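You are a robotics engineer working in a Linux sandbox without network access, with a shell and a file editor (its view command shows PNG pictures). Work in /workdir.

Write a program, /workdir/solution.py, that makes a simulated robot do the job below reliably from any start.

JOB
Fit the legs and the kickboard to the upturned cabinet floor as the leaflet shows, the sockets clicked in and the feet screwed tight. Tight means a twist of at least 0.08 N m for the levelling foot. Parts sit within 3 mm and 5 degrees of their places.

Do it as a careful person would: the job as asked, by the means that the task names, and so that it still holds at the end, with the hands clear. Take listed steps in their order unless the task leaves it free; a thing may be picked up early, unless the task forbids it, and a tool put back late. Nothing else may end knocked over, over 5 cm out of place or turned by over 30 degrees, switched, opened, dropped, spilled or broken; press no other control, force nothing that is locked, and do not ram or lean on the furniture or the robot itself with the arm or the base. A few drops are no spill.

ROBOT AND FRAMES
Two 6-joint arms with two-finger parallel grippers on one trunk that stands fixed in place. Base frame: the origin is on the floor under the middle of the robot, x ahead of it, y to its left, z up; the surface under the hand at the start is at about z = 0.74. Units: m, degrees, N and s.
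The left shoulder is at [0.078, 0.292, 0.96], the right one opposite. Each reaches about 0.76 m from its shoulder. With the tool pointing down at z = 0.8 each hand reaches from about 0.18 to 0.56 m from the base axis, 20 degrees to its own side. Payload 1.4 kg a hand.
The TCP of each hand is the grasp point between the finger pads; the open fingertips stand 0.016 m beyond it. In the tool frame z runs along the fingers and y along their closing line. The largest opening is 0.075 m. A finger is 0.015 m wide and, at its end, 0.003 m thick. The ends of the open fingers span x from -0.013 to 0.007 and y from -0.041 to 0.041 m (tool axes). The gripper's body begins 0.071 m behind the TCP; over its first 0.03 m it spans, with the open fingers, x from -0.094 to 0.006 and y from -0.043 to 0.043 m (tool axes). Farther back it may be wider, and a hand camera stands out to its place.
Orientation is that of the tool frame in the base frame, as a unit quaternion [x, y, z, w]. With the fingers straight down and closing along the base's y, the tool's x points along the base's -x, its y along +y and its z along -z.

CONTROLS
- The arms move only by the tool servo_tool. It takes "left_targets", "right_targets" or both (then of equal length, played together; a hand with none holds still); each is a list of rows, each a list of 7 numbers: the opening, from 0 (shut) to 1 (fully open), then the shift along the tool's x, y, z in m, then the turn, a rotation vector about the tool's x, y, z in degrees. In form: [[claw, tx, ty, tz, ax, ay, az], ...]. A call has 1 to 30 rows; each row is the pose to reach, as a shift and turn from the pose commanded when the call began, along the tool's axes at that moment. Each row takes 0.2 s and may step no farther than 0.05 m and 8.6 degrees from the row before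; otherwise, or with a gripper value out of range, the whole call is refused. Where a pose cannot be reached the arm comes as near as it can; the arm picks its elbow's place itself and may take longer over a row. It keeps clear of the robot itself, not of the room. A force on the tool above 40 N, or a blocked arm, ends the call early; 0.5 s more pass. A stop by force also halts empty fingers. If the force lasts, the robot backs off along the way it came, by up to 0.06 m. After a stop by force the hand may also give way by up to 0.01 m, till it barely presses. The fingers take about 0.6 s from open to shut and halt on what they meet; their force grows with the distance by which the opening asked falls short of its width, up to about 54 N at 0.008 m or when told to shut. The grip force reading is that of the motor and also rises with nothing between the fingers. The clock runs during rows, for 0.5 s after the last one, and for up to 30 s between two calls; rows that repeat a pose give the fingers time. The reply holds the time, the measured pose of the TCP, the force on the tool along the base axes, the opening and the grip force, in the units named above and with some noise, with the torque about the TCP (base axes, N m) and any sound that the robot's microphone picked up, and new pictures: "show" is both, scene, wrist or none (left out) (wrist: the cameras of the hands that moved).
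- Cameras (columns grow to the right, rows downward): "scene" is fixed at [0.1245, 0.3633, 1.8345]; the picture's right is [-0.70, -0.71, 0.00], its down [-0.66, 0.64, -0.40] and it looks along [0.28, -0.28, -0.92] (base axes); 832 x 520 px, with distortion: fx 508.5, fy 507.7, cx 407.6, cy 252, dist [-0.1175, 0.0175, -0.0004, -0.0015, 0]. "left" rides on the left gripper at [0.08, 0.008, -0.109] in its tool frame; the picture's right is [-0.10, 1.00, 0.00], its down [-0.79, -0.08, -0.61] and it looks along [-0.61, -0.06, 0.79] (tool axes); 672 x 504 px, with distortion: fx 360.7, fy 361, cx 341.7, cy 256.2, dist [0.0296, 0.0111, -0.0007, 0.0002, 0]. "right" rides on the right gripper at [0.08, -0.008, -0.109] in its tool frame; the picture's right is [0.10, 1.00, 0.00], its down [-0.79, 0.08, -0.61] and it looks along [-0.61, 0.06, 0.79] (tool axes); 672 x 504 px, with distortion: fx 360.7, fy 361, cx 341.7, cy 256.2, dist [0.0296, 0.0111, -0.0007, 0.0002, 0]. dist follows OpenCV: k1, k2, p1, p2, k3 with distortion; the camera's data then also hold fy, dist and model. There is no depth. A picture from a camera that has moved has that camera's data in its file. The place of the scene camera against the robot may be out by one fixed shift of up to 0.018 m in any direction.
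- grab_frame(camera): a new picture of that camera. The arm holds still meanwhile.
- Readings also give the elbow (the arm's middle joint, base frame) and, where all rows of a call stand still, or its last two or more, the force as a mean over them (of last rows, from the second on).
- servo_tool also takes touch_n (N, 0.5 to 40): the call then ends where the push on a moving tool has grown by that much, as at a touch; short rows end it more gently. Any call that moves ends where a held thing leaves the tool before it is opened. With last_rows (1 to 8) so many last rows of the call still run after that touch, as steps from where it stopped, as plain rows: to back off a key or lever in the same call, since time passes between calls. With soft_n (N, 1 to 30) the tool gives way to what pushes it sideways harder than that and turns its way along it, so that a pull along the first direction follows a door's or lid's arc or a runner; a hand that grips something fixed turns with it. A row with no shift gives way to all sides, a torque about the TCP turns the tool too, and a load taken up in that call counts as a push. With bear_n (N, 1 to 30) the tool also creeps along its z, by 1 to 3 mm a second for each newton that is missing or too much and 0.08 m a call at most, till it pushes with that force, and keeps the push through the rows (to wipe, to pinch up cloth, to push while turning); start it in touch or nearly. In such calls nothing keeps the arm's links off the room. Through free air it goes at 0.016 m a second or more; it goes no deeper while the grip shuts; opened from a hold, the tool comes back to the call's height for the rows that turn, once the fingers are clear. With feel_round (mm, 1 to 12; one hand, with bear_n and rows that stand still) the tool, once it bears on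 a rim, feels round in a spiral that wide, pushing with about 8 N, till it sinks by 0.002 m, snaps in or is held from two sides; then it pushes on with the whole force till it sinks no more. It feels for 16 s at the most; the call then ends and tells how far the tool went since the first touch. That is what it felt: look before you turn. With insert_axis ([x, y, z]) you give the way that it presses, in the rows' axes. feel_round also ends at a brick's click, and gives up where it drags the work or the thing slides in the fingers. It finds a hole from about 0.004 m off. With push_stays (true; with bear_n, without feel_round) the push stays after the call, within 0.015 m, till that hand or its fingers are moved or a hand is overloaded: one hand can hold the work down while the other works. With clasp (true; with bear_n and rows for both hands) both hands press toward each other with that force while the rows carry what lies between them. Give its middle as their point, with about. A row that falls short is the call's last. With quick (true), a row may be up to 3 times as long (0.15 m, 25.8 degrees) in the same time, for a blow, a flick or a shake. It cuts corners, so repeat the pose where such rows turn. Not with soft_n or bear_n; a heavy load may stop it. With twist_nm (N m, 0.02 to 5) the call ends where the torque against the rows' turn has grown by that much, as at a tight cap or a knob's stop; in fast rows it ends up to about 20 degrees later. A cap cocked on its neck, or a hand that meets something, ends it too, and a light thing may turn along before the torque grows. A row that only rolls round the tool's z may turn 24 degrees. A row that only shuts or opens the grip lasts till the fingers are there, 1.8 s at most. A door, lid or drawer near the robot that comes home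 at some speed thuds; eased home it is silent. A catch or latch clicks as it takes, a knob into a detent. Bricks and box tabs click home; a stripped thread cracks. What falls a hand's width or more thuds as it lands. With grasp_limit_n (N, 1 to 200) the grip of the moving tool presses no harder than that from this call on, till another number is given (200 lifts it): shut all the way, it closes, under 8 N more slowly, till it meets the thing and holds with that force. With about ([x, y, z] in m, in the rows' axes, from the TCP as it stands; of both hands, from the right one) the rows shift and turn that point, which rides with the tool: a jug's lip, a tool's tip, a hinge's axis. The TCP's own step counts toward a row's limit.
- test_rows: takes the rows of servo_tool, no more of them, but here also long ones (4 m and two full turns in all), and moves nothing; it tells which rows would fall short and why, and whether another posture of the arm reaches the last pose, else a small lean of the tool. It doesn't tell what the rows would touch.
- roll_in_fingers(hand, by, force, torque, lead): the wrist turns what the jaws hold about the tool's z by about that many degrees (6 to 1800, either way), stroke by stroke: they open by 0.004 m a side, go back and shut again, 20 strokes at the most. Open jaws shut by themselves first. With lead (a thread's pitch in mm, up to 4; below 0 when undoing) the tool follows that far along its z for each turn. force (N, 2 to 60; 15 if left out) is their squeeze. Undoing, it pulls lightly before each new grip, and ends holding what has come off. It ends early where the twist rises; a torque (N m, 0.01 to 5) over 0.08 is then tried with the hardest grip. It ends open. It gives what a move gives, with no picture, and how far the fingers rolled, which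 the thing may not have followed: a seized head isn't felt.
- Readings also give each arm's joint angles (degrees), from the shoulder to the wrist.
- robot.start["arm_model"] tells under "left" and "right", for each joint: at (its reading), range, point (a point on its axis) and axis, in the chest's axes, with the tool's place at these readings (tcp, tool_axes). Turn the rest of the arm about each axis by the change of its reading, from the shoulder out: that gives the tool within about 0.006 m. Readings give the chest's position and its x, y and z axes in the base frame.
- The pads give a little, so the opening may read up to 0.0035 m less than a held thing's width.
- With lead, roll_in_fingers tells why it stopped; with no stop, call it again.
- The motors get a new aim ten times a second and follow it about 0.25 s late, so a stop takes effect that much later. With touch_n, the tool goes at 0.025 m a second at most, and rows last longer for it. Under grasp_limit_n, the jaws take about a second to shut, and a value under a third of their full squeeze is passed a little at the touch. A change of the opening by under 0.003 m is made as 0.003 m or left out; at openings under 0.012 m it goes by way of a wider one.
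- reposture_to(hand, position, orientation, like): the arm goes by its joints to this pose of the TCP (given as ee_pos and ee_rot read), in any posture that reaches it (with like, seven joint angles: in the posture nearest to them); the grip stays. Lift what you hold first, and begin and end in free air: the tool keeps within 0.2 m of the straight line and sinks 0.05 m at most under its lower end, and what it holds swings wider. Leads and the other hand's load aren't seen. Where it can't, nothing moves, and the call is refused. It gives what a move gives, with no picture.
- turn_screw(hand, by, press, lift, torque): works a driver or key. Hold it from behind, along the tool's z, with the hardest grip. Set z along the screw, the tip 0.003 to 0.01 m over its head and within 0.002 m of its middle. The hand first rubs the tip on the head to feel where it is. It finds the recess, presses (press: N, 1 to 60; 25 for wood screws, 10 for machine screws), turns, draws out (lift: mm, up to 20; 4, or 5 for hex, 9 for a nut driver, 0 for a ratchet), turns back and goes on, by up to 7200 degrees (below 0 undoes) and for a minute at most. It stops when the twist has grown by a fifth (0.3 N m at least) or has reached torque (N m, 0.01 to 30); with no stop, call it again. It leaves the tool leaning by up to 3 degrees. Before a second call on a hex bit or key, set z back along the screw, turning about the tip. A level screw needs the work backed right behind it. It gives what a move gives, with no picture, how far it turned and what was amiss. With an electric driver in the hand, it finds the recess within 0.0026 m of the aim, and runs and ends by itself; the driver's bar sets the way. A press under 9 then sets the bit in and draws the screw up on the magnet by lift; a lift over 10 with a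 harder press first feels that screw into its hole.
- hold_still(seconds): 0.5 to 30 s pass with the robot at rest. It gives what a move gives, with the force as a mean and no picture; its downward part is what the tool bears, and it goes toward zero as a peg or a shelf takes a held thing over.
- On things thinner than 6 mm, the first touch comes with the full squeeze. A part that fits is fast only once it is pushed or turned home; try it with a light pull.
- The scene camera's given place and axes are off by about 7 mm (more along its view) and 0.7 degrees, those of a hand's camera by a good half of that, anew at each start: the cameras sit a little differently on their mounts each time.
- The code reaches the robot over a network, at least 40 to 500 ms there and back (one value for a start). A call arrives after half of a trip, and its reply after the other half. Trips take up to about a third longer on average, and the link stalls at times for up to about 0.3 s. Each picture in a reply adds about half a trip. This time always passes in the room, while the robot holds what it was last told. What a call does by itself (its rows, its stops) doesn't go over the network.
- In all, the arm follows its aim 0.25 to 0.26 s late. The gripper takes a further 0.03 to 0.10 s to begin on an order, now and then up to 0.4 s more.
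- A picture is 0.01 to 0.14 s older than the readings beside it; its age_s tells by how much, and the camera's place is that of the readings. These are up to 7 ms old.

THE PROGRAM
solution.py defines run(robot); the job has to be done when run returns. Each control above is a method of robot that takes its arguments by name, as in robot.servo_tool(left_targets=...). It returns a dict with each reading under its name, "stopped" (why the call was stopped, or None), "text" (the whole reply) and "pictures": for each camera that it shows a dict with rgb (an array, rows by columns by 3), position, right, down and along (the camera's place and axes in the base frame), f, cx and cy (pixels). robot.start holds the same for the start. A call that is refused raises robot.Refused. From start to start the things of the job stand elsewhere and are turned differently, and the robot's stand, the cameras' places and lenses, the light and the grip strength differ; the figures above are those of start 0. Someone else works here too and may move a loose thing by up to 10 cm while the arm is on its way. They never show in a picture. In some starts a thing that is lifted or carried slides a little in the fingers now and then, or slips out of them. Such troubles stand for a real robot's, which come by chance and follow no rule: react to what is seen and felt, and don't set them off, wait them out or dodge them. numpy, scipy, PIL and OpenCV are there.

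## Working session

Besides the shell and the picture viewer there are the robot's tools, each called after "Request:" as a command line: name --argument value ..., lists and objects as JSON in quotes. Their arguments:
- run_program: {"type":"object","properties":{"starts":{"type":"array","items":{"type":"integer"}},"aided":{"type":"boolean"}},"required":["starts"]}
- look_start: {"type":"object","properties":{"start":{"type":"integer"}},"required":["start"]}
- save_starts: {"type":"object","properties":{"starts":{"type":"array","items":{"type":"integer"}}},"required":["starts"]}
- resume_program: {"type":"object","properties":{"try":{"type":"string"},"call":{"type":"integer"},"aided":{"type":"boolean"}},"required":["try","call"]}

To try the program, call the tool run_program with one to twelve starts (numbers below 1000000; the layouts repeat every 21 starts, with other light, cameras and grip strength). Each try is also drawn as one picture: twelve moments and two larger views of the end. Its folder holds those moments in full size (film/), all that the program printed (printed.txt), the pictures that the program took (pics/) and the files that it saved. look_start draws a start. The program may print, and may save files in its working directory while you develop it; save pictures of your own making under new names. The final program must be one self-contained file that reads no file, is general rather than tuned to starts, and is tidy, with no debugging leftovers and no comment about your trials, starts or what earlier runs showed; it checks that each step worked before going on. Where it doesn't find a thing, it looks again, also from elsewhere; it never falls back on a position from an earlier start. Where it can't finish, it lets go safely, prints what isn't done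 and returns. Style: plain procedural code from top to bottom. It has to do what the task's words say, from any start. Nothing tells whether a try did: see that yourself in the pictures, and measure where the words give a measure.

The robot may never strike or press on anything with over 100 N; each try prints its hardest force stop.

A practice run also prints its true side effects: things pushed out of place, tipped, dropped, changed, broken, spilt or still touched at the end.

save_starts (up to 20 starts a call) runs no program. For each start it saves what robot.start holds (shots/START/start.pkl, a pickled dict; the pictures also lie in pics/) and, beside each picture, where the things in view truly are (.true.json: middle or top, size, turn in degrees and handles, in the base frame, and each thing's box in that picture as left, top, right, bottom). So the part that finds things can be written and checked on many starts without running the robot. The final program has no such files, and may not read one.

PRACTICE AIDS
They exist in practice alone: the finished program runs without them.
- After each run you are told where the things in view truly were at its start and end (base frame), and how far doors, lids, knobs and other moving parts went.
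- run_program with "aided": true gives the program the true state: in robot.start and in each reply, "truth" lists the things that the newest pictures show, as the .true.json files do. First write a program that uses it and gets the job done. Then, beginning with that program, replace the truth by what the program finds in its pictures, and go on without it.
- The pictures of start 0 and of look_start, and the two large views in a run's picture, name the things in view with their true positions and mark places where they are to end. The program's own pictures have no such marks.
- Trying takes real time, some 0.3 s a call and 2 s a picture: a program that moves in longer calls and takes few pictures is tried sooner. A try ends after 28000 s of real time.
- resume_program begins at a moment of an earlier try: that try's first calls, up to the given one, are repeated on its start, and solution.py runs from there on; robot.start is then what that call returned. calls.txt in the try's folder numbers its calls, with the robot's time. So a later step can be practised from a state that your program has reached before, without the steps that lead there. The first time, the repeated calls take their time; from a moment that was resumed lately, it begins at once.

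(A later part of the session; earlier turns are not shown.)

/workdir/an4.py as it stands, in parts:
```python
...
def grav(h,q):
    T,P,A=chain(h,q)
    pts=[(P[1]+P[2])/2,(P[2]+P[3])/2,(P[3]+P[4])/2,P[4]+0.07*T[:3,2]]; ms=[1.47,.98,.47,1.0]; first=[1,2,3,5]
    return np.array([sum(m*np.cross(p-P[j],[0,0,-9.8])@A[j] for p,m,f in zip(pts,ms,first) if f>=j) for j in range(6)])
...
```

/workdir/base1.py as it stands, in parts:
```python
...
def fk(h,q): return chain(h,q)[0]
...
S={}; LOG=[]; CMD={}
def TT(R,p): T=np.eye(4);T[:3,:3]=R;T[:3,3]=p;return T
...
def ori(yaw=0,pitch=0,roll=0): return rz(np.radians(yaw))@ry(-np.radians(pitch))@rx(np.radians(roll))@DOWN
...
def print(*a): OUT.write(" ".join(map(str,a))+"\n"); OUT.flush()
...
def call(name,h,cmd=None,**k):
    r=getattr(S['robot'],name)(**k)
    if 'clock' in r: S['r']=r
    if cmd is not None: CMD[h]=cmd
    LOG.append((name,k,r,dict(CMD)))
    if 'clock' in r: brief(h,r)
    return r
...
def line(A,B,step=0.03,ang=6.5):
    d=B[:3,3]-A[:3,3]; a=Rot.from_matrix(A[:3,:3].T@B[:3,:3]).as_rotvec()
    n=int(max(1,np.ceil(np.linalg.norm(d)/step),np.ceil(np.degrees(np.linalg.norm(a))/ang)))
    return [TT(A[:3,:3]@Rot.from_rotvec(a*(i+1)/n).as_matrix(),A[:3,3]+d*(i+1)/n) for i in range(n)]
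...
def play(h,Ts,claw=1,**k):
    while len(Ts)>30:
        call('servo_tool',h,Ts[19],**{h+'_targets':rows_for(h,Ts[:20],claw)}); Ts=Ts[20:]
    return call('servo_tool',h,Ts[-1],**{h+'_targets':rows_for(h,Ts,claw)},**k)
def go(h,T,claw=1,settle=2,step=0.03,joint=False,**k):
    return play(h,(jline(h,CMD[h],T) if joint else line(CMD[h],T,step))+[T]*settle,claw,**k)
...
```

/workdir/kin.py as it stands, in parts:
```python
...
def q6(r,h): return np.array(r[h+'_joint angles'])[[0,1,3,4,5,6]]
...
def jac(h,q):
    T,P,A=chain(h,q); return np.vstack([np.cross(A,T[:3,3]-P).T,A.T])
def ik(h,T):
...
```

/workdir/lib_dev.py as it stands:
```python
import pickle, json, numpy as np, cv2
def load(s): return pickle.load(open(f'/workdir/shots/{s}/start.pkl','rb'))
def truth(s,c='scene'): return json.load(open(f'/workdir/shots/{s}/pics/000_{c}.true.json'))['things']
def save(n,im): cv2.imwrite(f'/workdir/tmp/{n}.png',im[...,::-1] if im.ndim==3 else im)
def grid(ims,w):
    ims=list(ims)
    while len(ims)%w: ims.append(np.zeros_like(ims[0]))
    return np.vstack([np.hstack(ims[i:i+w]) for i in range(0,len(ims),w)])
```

View /workdir/tmp/a.png

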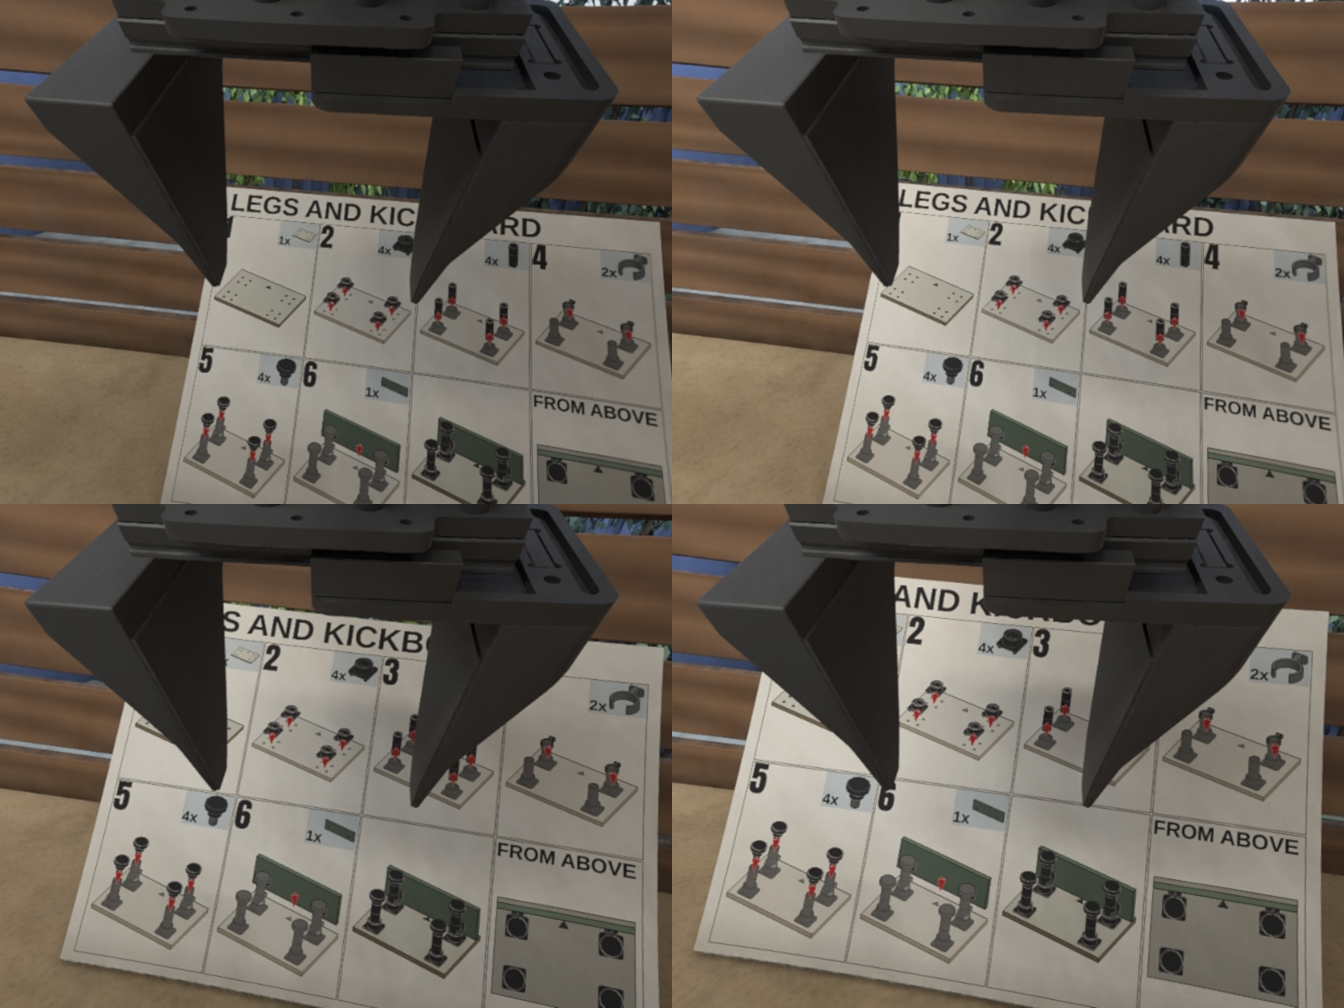

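View /workdir/tmp/b.png

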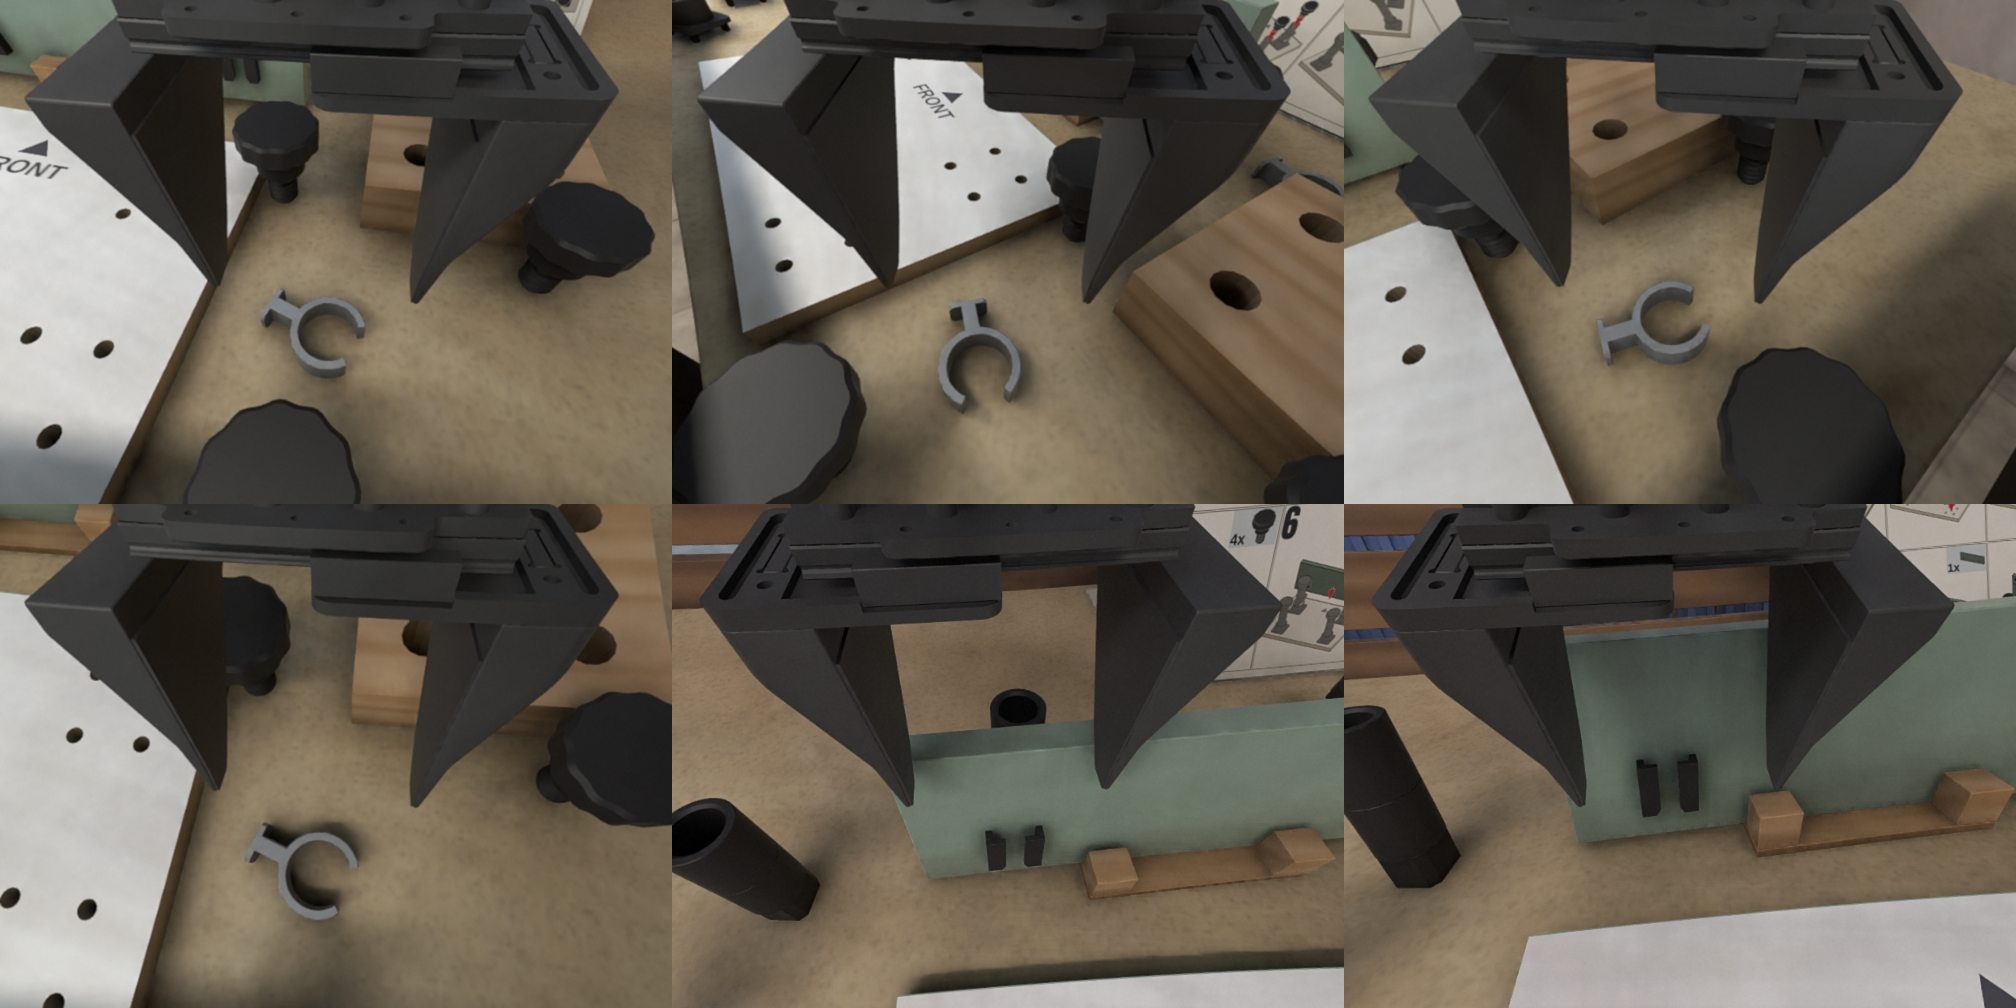

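```bash
cd /workdir && python3 -c "
from lib_dev import *
r=lambda n: cv2.imread(f'runs/005_start0/pics/{n}.png')[...,::-1][::-1,::-1]
a=r('009_right')
b=cv2.resize(a[250:490,170:630],None,fx=3.5,fy=3.5,interpolation=cv2.INTER_CUBIC)
save('a',(255*(b/255.)**.6).astype(np.uint8))
a=r('013_right'); c=r('015_right'); d=r('018_right'); e=r('035_left')
ims=[cv2.resize(x,(480,480),interpolation=cv2.INTER_CUBIC) for x in (a[275:395,252:372],c[292:412,248:368],d[305:425,240:360],e[225:345,265:385])]
save('b',(255*(grid(ims,4)/255.)**.6).astype(np.uint8))
"
```

```text
(no output)
```

View /workdir/tmp/a.png

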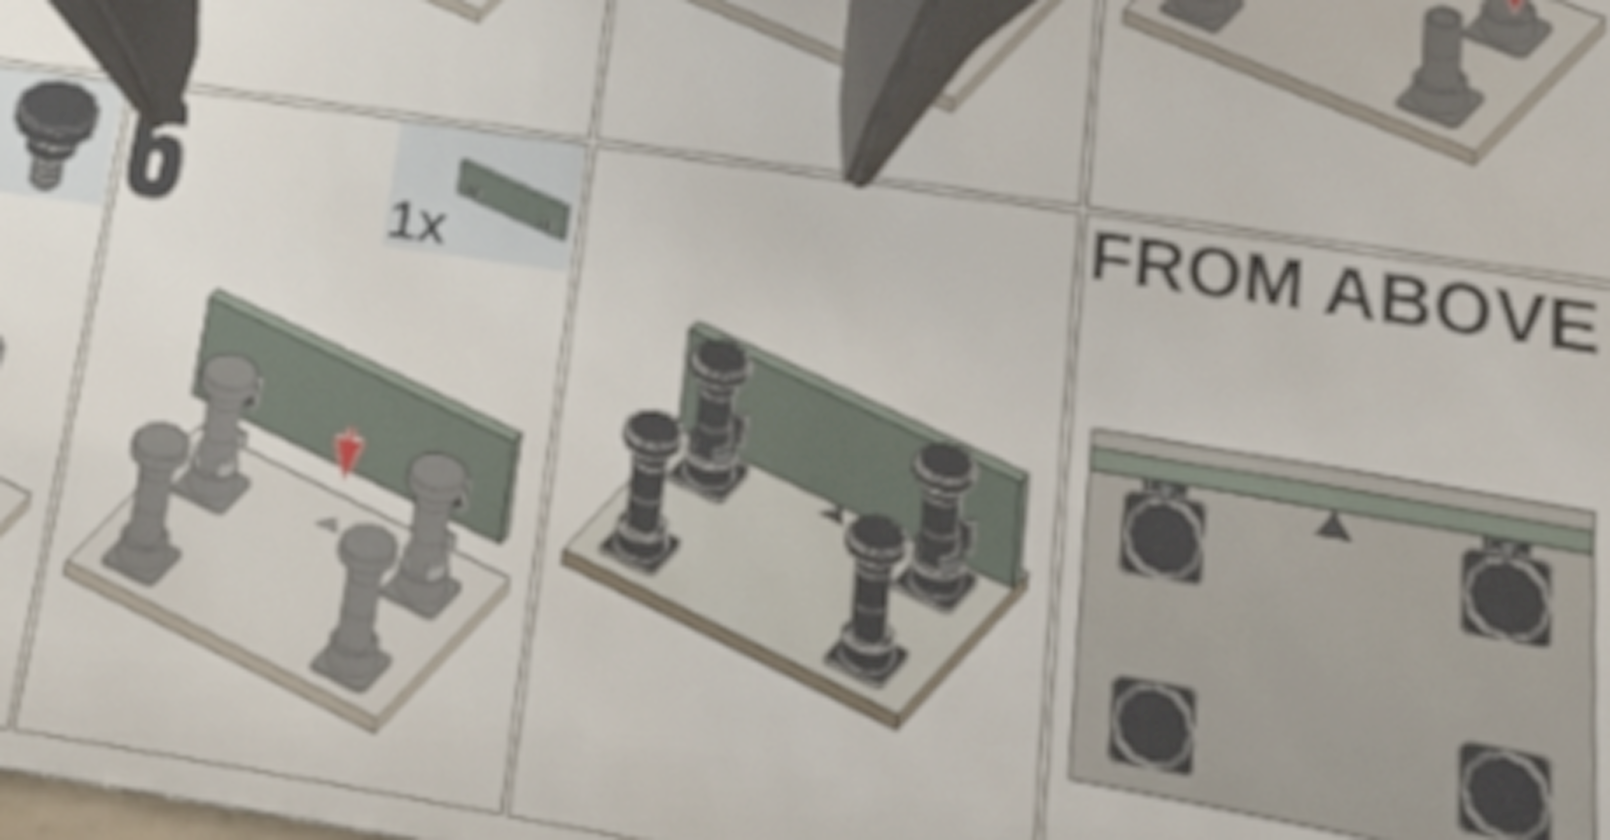

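View /workdir/tmp/b.png

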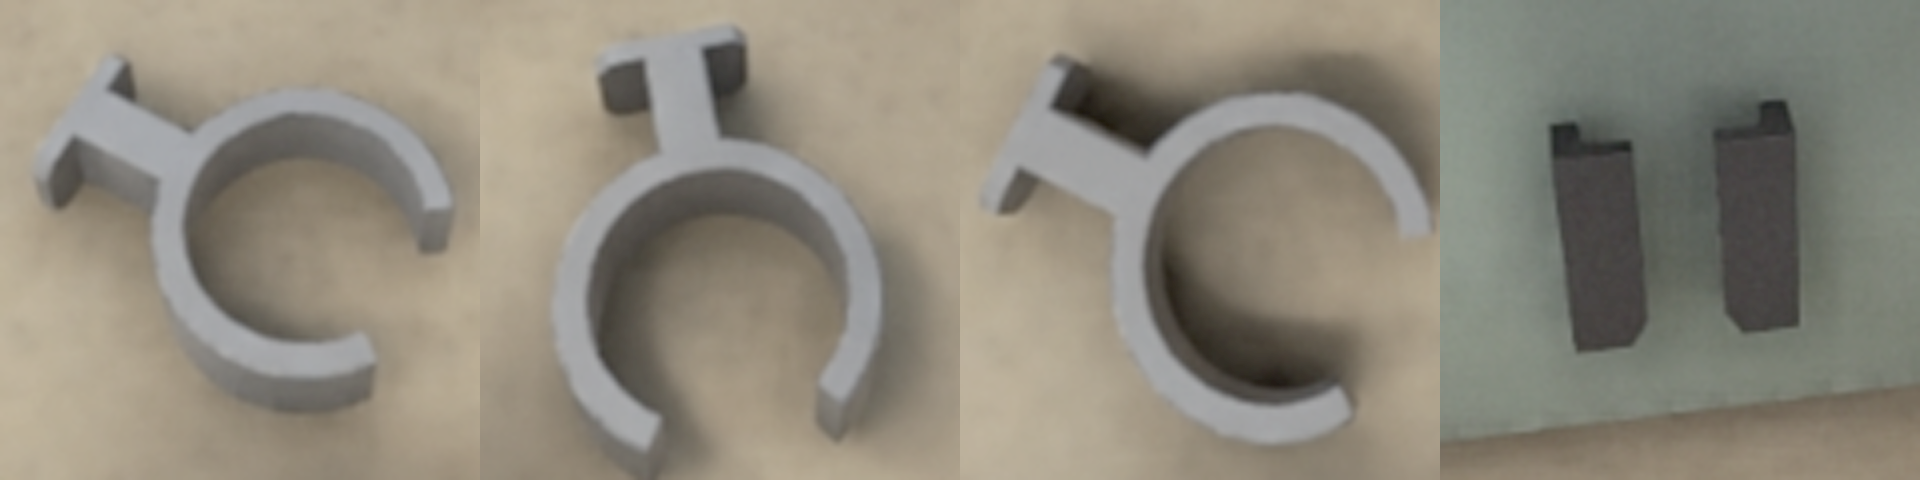

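```bash
cd /workdir && python3 -c "
from lib_dev import *
for s in range(21):
    t=truth(s); f=[x for x in t if x['name']=='cabinet floor'][0]; b=[x for x in t if x['name']=='green kickboard'][0]
    c=np.array(f['centre'][:2]); a=np.radians(f['yaw']); R=np.array([[np.cos(a),-np.sin(a)],[np.sin(a),np.cos(a)]])
    P=[c+R@p for p in [(-.115,-.075),(.115,-.075),(-.115,.052),(.115,.052)]]
    d=lambda p:'%2d/%2d'%(np.hypot(p[0]-.06,p[1]-.3)*100,np.hypot(p[0]-.06,p[1]+.3)*100)
    far=lambda n:max(min(np.hypot(x['centre'][0]-.06,x['centre'][1]-.3),np.hypot(x['centre'][0]-.06,x['centre'][1]+.3)) for x in t if x['name']==n)
    print('%2d'%s,f['centre'][:2],f['yaw'],'B',b['centre'][:2],b['yaw'],[d(p) for p in P],'far',*['%.2f'%far(n) for n in ('leg socket','cabinet leg','plinth clip','levelling foot')],len(t))
"
```

```text
 0 [0.317, 0.049] -93.0 B [0.509, 0.03] -90.0 ['22/50', '40/29', '34/55', '47/38'] far 0.42 0.53 0.51 0.55 16
 1 [0.381, 0.108] -94.0 B [0.559, 0.13] -90.0 ['26/58', '38/38', '38/64', '47/46'] far 0.68 0.53 0.58 0.62 16
 2 [0.419, 0.135] -83.0 B [0.609, 0.13] -90.0 ['27/60', '41/43', '39/68', '50/53'] far 0.61 0.62 0.28 0.61 16
 3 [0.43, 0.08] -90.0 B [0.609, 0.08] -90.0 ['31/57', '44/39', '43/65', '53/49'] far 0.66 0.64 0.31 0.66 16
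 4 [0.434, 0.091] 91.0 B [0.609, 0.08] -90.0 ['55/52', '45/67', '45/42', '33/59'] far 0.40 0.62 0.60 0.65 16
 5 [0.38, 0.08] -90.0 B [0.559, 0.08] -90.0 ['26/55', '41/36', '38/61', '50/45'] far 0.45 0.64 0.28 0.64 16
 6 [0.425, 0.086] -82.0 B [0.609, 0.13] -90.0 ['29/56', '45/40', '41/64', '53/51'] far 0.55 0.75 0.58 0.62 16
 7 [0.461, 0.073] -88.0 B [0.659, 0.08] -90.0 ['34/58', '47/41', '46/66', '56/52'] far 0.63 0.69 0.41 0.49 16
 8 [0.345, 0.077] -88.0 B [0.509, 0.08] -90.0 ['23/53', '40/33', '34/59', '47/43'] far 0.58 0.61 0.53 0.41 16
 9 [0.38, 0.18] -90.0 B [0.559, 0.18] -90.0 ['24/64', '33/43', '37/70', '44/52'] far 0.61 0.64 0.32 0.57 16
10 [0.385, 0.131] -94.0 B [0.559, 0.13] -90.0 ['26/60', '36/40', '38/66', '46/48'] far 0.62 0.59 0.45 0.56 16
11 [0.339, -0.006] -88.0 B [0.509, 0.03] -90.0 ['27/45', '47/27', '37/52', '53/38'] far 0.52 0.58 0.22 0.52 16
12 [0.377, 0.032] -91.0 B [0.559, 0.03] -90.0 ['28/51', '45/32', '40/58', '53/42'] far 0.42 0.65 0.30 0.60 16
13 [0.431, 0.104] -88.0 B [0.609, 0.08] -90.0 ['30/59', '43/41', '42/66', '52/51'] far 0.53 0.68 0.50 0.61 16
14 [0.364, -0.006] -91.0 B [0.559, 0.03] -90.0 ['29/47', '47/28', '40/54', '55/39'] far 0.56 0.69 0.47 0.60 16
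15 [0.38, -0.02] -90.0 B [0.559, -0.02] -90.0 ['31/46', '49/29', '42/54', '57/40'] far 0.58 0.63 0.29 0.58 16
16 [0.372, 0.029] -93.0 B [0.559, 0.03] -90.0 ['28/50', '44/31', '40/57', '52/41'] far 0.58 0.69 0.56 0.54 16
17 [0.439, -0.021] -96.0 B [0.609, -0.02] -90.0 ['37/51', '51/33', '49/58', '60/44'] far 0.75 0.51 0.34 0.61 16
18 [0.397, 0.132] -91.0 B [0.559, 0.13] -90.0 ['26/60', '38/41', '39/67', '47/49'] far 0.59 0.60 0.35 0.57 16
19 [0.414, 0.028] -91.0 B [0.609, 0.03] -90.0 ['32/52', '47/35', '43/60', '56/45'] far 0.50 0.63 0.35 0.67 16
20 [0.432, 0.029] 84.0 B [0.609, 0.03] -90.0 ['58/48', '48/63', '48/37', '36/55'] far 0.72 0.73 0.33 0.63 16
```

```bash
cd /workdir && cat > an8.py <<'E'
from kin import *
import pickle
from an4 import grav
np.set_printoptions(suppress=True,linewidth=200,precision=2)
def meas(h,r):
    T=np.eye(4); T[:3,:3]=Rot.from_quat(r[h+'_ee_rot']).as_matrix(); T[:3,3]=r[h+'_ee_pos']; return T
for run in ('006_start11','006_start15','006_start3','007_start11','008_start15'):
    L=pickle.load(open(f'runs/{run}/log.pkl','rb'))
    for h in ('left','right'):
        E=[];T=[];G=[];Q=[]
        for n,k,r,c in L:
            if n!='servo_tool' or h+'_targets' not in k or any('out of reach' in x for x in r): continue
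            q=q6(r,h); qc=ik(h,c[h])
            if qc is None or abs(qc-q).max()>4: continue
            W=np.r_[r.get(h+'_mean force',r[h+'_wrist_force']),r[h+'_wrist_torque']]
            E.append(qc-q);T.append(-jac(h,q).T@W);G.append(grav(h,q));Q.append(q)
        E,T,G=map(np.array,(E,T,G))
        if len(E)<10: continue
        o=[]
        for j in range(6):
            A=np.c_[E[:,j],np.ones(len(E)),G[:,j]]; x=np.linalg.lstsq(A,T[:,j],rcond=None)[0]
            o.append('%5.1f %5.2f g%5.2f (%.2f)'%(x[0]*57.3,x[1]/x[0],x[2],np.std(A@x-T[:,j])/x[0]))
        print(run,h[0],len(E),' | '.join(o))
E
python3 an8.py; cat runs/007_start11/solution.py | sed -n '/^def main/,$p'
```

```text
006_start11 l 26  29.6 -0.03 g 0.00 (0.52) | -20.3 -1.24 g-0.12 (-1.18) |  94.4  0.22 g-0.08 (0.30) | -17.0  0.41 g-0.12 (-4.10) |  -0.2 -6.17 g-0.00 (-36.80) |   6.6 -0.45 g 0.00 (1.35)
006_start11 r 26  25.3 -0.11 g 0.00 (0.80) | -19.3 -0.56 g-0.05 (-1.43) | 101.0  0.96 g-0.34 (0.40) | -47.6  0.24 g-0.44 (-1.36) |   2.9 -0.55 g 0.07 (2.35) |   6.0  0.62 g-0.00 (1.69)
006_start15 l 26  29.8  0.13 g 0.00 (0.55) | -23.3 -1.02 g-0.10 (-0.97) |  94.7  2.48 g-0.79 (0.38) | -24.5  0.36 g-0.43 (-2.94) |  -0.9  0.41 g-0.22 (-7.22) |   4.9 -0.08 g 0.00 (1.90)
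006_start15 r 26  52.2 -0.17 g 0.00 (0.31) | -18.2 -1.42 g-0.08 (-1.55) | 110.9  0.69 g-0.23 (0.45) | -42.6 -0.15 g-0.59 (-1.72) |   0.3 -8.27 g 0.06 (16.08) |   6.0  0.72 g 0.00 (1.67)
006_start3 l 26  19.7  0.09 g 0.00 (1.03) | -10.1 -7.43 g-0.22 (-3.27) |  98.6  3.23 g-1.06 (0.50) |  -3.0  3.65 g 0.52 (-26.30) |   0.9 -1.44 g 0.03 (5.91) |   5.1 -0.29 g 0.00 (2.11)
006_start3 r 26  26.1 -0.01 g 0.00 (0.68) | -30.5 -1.39 g-0.11 (-1.05) | 108.1  1.10 g-0.39 (0.59) | -58.8 -1.09 g-4.26 (-1.61) |   1.4 -0.44 g 0.03 (3.95) |   5.9  1.11 g 0.00 (2.58)
007_start11 l 79  34.0 -0.02 g 0.00 (0.25) |  11.7 20.77 g-0.53 (3.61) |  66.8 -13.23 g 3.01 (0.70) | -11.0  7.24 g 3.46 (-4.61) |  -1.0  0.25 g 0.03 (-6.88) |   7.0  0.01 g-0.00 (0.37)
008_start15 l 16  15.7 -0.22 g 0.00 (1.18) |  10.5  4.41 g-0.12 (3.20) |  82.5  0.79 g-0.24 (0.32) |  -5.0 -1.08 g-0.21 (-10.20) |  -2.3  0.74 g-0.09 (-4.02) |   5.8 -0.17 g 0.00 (1.22)
008_start15 r 18  50.0 -0.04 g 0.00 (0.24) | -23.7 -1.54 g-0.10 (-0.98) |  96.0 -1.58 g 0.60 (0.48) | -50.6  1.08 g 1.48 (-1.09) |   3.2  1.69 g 0.90 (1.98) |   8.0 -0.29 g-0.00 (0.92)
def main(robot):
    h='left'
    T=TT(ori(-30,15),[0.42,0.15,0.93])
    go(h,T,joint=True)
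    q0=ik(h,T)
    for d in list(np.arange(0,2.6,.25))+list(np.arange(2.5,-2.6,-.25))+list(np.arange(-2.5,0.1,.5)):
        play(h,[fk(h,q0+d)]*2)
    call('hold_still',h,seconds=3)
    call('hold_still',h,seconds=10)
    rng=np.random.default_rng(0)
    b=np.array([.35,1.3,1.1,1.1,1.0,.9])
    for i in range(10):
        G=T.copy(); G[:3,3]+=rng.uniform(-1,1,3)*(0.03 if i<4 else 0.004); G[:3,:3]=Rot.from_rotvec(rng.uniform(-1,1,3)*(.1 if i<4 else .02)).as_matrix()@G[:3,:3]
        g=ik(h,G)
        for it in range(4):
            q=ik(h,meas(h)); e=g-q
            c=np.where(abs(e)>.04,g+np.sign(e)*b,g)
            C=fk(h,c)
            play(h,line(CMD[h],C,.015,3)+[C]*2)
            q2=ik(h,meas(h)); mv=(abs(e)>.04)
            lag=(c-q2)*np.sign(e)
            b=np.where(mv,np.where((q2-q)*np.sign(e)>.03,lag,b+.15),b)
            print('   SERVO',i,it,np.round(g-q2,2),np.round((meas(h)-G)[:3,3]*1e3,1),np.round(b,2))
```

```bash
cd /workdir && cat > an8.py <<'E'
from kin import *
import pickle
np.set_printoptions(suppress=True,linewidth=200,precision=2)
X=[];Y=[];Z=[]
for run in ('006_start11','007_start11'):
    L=pickle.load(open(f'runs/{run}/log.pkl','rb'))
    for h in ('left',):
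        for n,k,r,c in L:
            if n!='servo_tool' or h+'_targets' not in k or any('out of reach' in x for x in r): continue
            q=q6(r,h); qc=ik(h,c[h])
            if qc is None or abs(qc-q).max()>4: continue
            W=np.r_[r.get(h+'_mean force',r[h+'_wrist_force']),r[h+'_wrist_torque']]
            J=jac(h,q); e=np.radians(qc-q)
            X.append((J,e,W))
for J,e,W in X[:6]+X[30:60:4]: print(np.degrees(e),W,-J.T@W, -J[:3].T@W[:3])
# model A: F=-pinv(Jv^T) K e ; model B: 6x6
for nm,f in (('A',lambda J:np.linalg.pinv(J[:3].T)),('B',lambda J:np.linalg.inv(J.T)[:3])):
    A=np.vstack([-f(J)*e for J,e,W in X]); b=np.concatenate([W[:3] for J,e,W in X]); k=np.linalg.lstsq(A,b,rcond=None)[0]; print(nm,k,np.std(A@k-b),np.std(b))
A=np.vstack([-np.linalg.inv(J.T)[3:]*e for J,e,W in X]); b=np.concatenate([W[3:] for J,e,W in X]); k=np.linalg.lstsq(A,b,rcond=None)[0]; print('T',k,np.std(A@k-b),np.std(b))
A=np.vstack([-np.linalg.pinv(J[3:].T)*e for J,e,W in X]);  k=np.linalg.lstsq(A,b,rcond=None)[0]; print('T2',k,np.std(A@k-b),np.std(b))
E
python3 an8.py
```

```text
[ 0.22 -1.52  1.49  0.73 -0.9  -0.28] [4.51 4.16 1.44 0.14 0.02 0.07] [-0.07  0.42  1.92  1.5  -0.07 -0.06] [-0.14  0.33  1.84  1.42  0.05  0.01]
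[-0.23  0.95 -1.07  0.83  0.88  0.65] [-5.48  4.65 -3.49 -0.15 -0.05 -0.01] [-0.13 -0.77 -2.21 -1.33  0.1   0.07] [-0.12 -0.9  -2.34 -1.47  0.03  0.06]
[ 0.21 -2.02  1.22 -1.33  0.76  0.4 ] [ 3.93 -6.2   1.08  0.03  0.11 -0.09] [ 0.13  0.61  2.34  1.74  0.01 -0.23] [ 0.22  0.69  2.42  1.82 -0.09 -0.33]
[-0.5  -0.73  0.73 -0.96 -1.35 -0.93] [ 2.53 -3.16  1.7   0.13  0.02  0.09] [ 0.2   0.44  1.52  0.91  0.   -0.27] [ 0.11  0.55  1.63  1.02  0.1  -0.19]
[ 0.45  0.89 -1.2   0.98  0.91 -0.94] [-2.4   6.36 -3.21 -0.14  0.    0.03] [ 0.99 -0.81 -2.32 -1.36 -0.05 -0.13] [ 0.96 -0.93 -2.43 -1.48 -0.13 -0.06]
[-0.43  0.88 -0.97  1.02 -1.03  0.81] [-5.79  4.94 -2.2  -0.01 -0.13 -0.08] [-0.63 -0.89 -2.4  -1.57 -0.05  0.3 ] [-0.55 -0.99 -2.5  -1.67  0.05  0.24]
[ 0.46  1.03  0.01 -0.47 -0.46 -0.19] [-3.2   2.   -0.3   0.   -0.02  0.01] [ 0.25 -0.21 -1.09 -0.89 -0.11  0.  ] [ 0.24 -0.23 -1.11 -0.91 -0.1   0.01]
[0.46 0.93 1.01 0.53 0.34 0.61] [ 0.    0.9   2.4  -0.05 -0.03 -0.09] [ 0.22  0.9   0.56 -0.02 -0.09  0.12] [ 0.31  0.85  0.51 -0.07 -0.14  0.04]
[0.61 1.28 0.86 1.08 1.09 0.76] [-0.28  1.24  1.89 -0.07 -0.05 -0.07] [ 0.31  0.71  0.33 -0.11 -0.12  0.1 ] [ 0.38  0.64  0.25 -0.19 -0.17  0.04]
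[-0.09  0.28 -0.14 -0.22  0.09 -0.24] [-1.3   0.    0.6   0.01  0.03  0.04] [-0.16  0.13 -0.22 -0.32  0.08 -0.07] [-0.2   0.16 -0.19 -0.29  0.09 -0.03]
[-0.39 -0.72 -1.04 -1.02 -0.81 -0.74] [-0.5   0.1  -1.9   0.06  0.06  0.06] [ 0.02 -0.78 -0.7  -0.2  -0.02 -0.06] [-0.04 -0.7  -0.62 -0.12  0.02 -0.01]
[-0.59 -1.62 -1.14 -1.32 -1.31 -0.54] [-0.2  -1.4  -2.4   0.1   0.06  0.06] [-0.46 -0.95 -0.61 -0.03  0.15 -0.1 ] [-0.52 -0.86 -0.52  0.07  0.23 -0.06]
[-0.49 -1.92 -1.24 -1.12 -0.91 -0.54] [ 0.   -0.8  -2.5   0.12  0.08  0.09] [-0.2  -1.04 -0.71 -0.1   0.02 -0.1 ] [-0.29 -0.92 -0.6   0.02  0.12 -0.03]
[-0.39 -1.72 -1.34 -1.22 -0.91 -0.64] [-1.2  -0.7  -3.4   0.11  0.05  0.1 ] [-0.33 -1.4  -1.29 -0.41  0.06 -0.13] [-0.43 -1.31 -1.2  -0.33  0.17 -0.05]
A [ 45.47  28.61 109.21 -10.54  -4.36 -43.04] 1.6753842957226517 2.8262912470500856
B [34.3  34.26 31.25  0.82 -3.59  1.91] 0.8421715633471075 2.8262912470500856
T [-2.65 -0.15 -0.15  3.23  3.87  3.81] 0.031283660440931914 0.07179185220365851
T2 [-2.85 -0.19  0.26 13.69  4.64  7.64] 0.027927242315121267 0.07179185220365851
```

```bash
cd /workdir && cat base1.py > solution.py && cat >> solution.py <<'E'
def dq(h):
    r=S['r']; print('      dq',np.round(ik(h,CMD[h])-ik(h,meas(h)),2),'q',np.round(ik(h,meas(h)),1))
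def main(robot):
    h='left'
    T=TT(ori(-30,12),[0.34,0.13,0.80])
    go(h,TT(ori(-30,12),[0.34,0.13,0.9]),claw=0,joint=True); go(h,T,claw=0,settle=3); dq(h)
    for z in list(np.arange(.785,.715,-.006))+list(np.arange(.725,.80,.015)):
        G=T.copy(); G[2,3]=z; r=play(h,[G]*3,0); dq(h)
        if r['stopped']: print(r['text']); break
    G=T.copy(); G[2,3]=.83
    r=call('reposture_to',h,G,hand=h,position=G[:3,3].tolist(),orientation=Rot.from_matrix(G[:3,:3]).as_quat().tolist()); dq(h); print(r['text'])
    go(h,T,claw=0,settle=3); dq(h)
    G=T.copy(); G[2,3]=.75
    r=play(h,line(CMD[h],G,.004),0,touch_n=3); dq(h); print(r['text'])
    CMD[h]=meas(h); play(h,[CMD[h]]*3,0); dq(h)
    G=CMD[h].copy(); G[2,3]+=.03; go(h,G,0); dq(h)
    G=G.copy(); G[2,3]-=.025; go(h,G,0); dq(h)
    r=play(h,[G]*15,0,bear_n=20,insert_axis=(G[:3,:3].T@[0,0,-1]).tolist()); dq(h); print(r['text'])
    play(h,[CMD[h]]*3,0); dq(h)
    G=CMD[h].copy(); G[2,3]+=.03; go(h,G,0); dq(h)
    G=T.copy(); G[2,3]=.85
    r=call('reposture_to',h,G,hand=h,position=G[:3,3].tolist(),orientation=Rot.from_matrix(G[:3,:3]).as_quat().tolist()); dq(h)
    q=ik(h,G); rng=np.random.default_rng(1)
    for k in range(8):
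        g=q+rng.uniform(-1,1,6)*(4 if k<4 else .7); A=np.array([1.0,2.3,1.8,1.8,1.7,1.4]); n=(8,14)[k%2]
        seq=[fk(h,g+A*(-1)**i*(1-i/n)) for i in range(n) for _ in range(1+(k//2)%2)]+[fk(h,g)]*2
        go(h,fk(h,g),0,settle=0); play(h,seq,0); dq(h)
    # out of reach and back
    G=TT(ori(-30,0),[0.55,0.03,0.9]); r=go(h,G,0); print(r['text'])
    go(h,TT(ori(-30,12),[0.34,0.13,0.9]),0); dq(h)
E
echo ok
```

```text
ok
```

Request:
run_program --starts '[0]'

```text
start 0: the program crashed; ended at 35 s after 26 calls; force stops 1, the hardest at 41 N; side effects: none; picture: runs/009_start0/film.png
truly, at the start (base frame, m): cabinet floor middle [0.317, 0.049, 0.748], turned -93.0 degrees; cabinet leg middle [0.508, 0.284, 0.787], turned 170.0 degrees; cabinet leg middle [0.565, 0.135, 0.787], turned 162.0 degrees; cabinet leg middle [0.429, 0.325, 0.787], turned -28.0 degrees; cabinet leg middle [0.339, 0.521, 0.787], turned -50.0 degrees; plinth clip middle [0.285, -0.186, 0.748], turned -20.0 degrees; plinth clip middle [0.561, -0.202, 0.748], turned -12.0 degrees; green kickboard middle [0.509, 0.03, 0.803], turned -90.0 degrees; leg socket middle [0.214, 0.35, 0.759], turned 32.0 degrees; levelling foot middle [0.574, -0.118, 0.772], turned 23.0 degrees; leg socket middle [0.28, 0.447, 0.759], turned 91.0 degrees; levelling foot middle [0.342, -0.32, 0.772], turned -163.0 degrees; leg socket middle [0.348, 0.312, 0.759], turned 150.0 degrees; levelling foot middle [0.206, -0.189, 0.772], turned 159.0 degrees; leg socket middle [0.45, 0.465, 0.759], turned 35.0 degrees; levelling foot middle [0.393, -0.145, 0.772], turned -37.0 degrees
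truly, at the end (base frame, m): cabinet floor middle [0.317, 0.049, 0.748], turned -93.0 degrees; cabinet leg middle [0.508, 0.284, 0.787], turned 170.0 degrees; cabinet leg middle [0.565, 0.135, 0.787], turned 162.0 degrees; cabinet leg middle [0.429, 0.325, 0.787], turned -28.0 degrees; cabinet leg middle [0.339, 0.521, 0.787], turned -50.0 degrees; plinth clip middle [0.285, -0.186, 0.748], turned -20.0 degrees; plinth clip middle [0.561, -0.202, 0.748], turned -12.0 degrees; green kickboard middle [0.509, 0.03, 0.803], turned -90.0 degrees; leg socket middle [0.214, 0.35, 0.759], turned 32.0 degrees; levelling foot middle [0.574, -0.118, 0.772], turned 23.0 degrees; leg socket middle [0.28, 0.447, 0.759], turned 91.0 degrees; levelling foot middle [0.342, -0.32, 0.772], turned -163.0 degrees; leg socket middle [0.348, 0.312, 0.759], turned 150.0 degrees; levelling foot middle [0.206, -0.189, 0.772], turned 159.0 degrees; leg socket middle [0.45, 0.465, 0.759], turned 35.0 degrees; levelling foot middle [0.393, -0.145, 0.772], turned -37.0 degrees
Traceback (most recent call last):
  File "solution.py", line 88, in run
    try: main(robot)
         ~~~~^^^^^^^
  File "solution.py", line 116, in main
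    go(h,fk(h,g),0,settle=0); play(h,seq,0); dq(h)
                              ~~~~^^^^^^^^^
  File "solution.py", line 74, in play
    return call('servo_tool',h,Ts[-1],**{h+'_targets':rows_for(h,Ts,claw)},**k)
  File "solution.py", line 50, in call
    r=getattr(S['robot'],name)(**k)
Refused: row 2 steps farther than a row can; nothing moved
```

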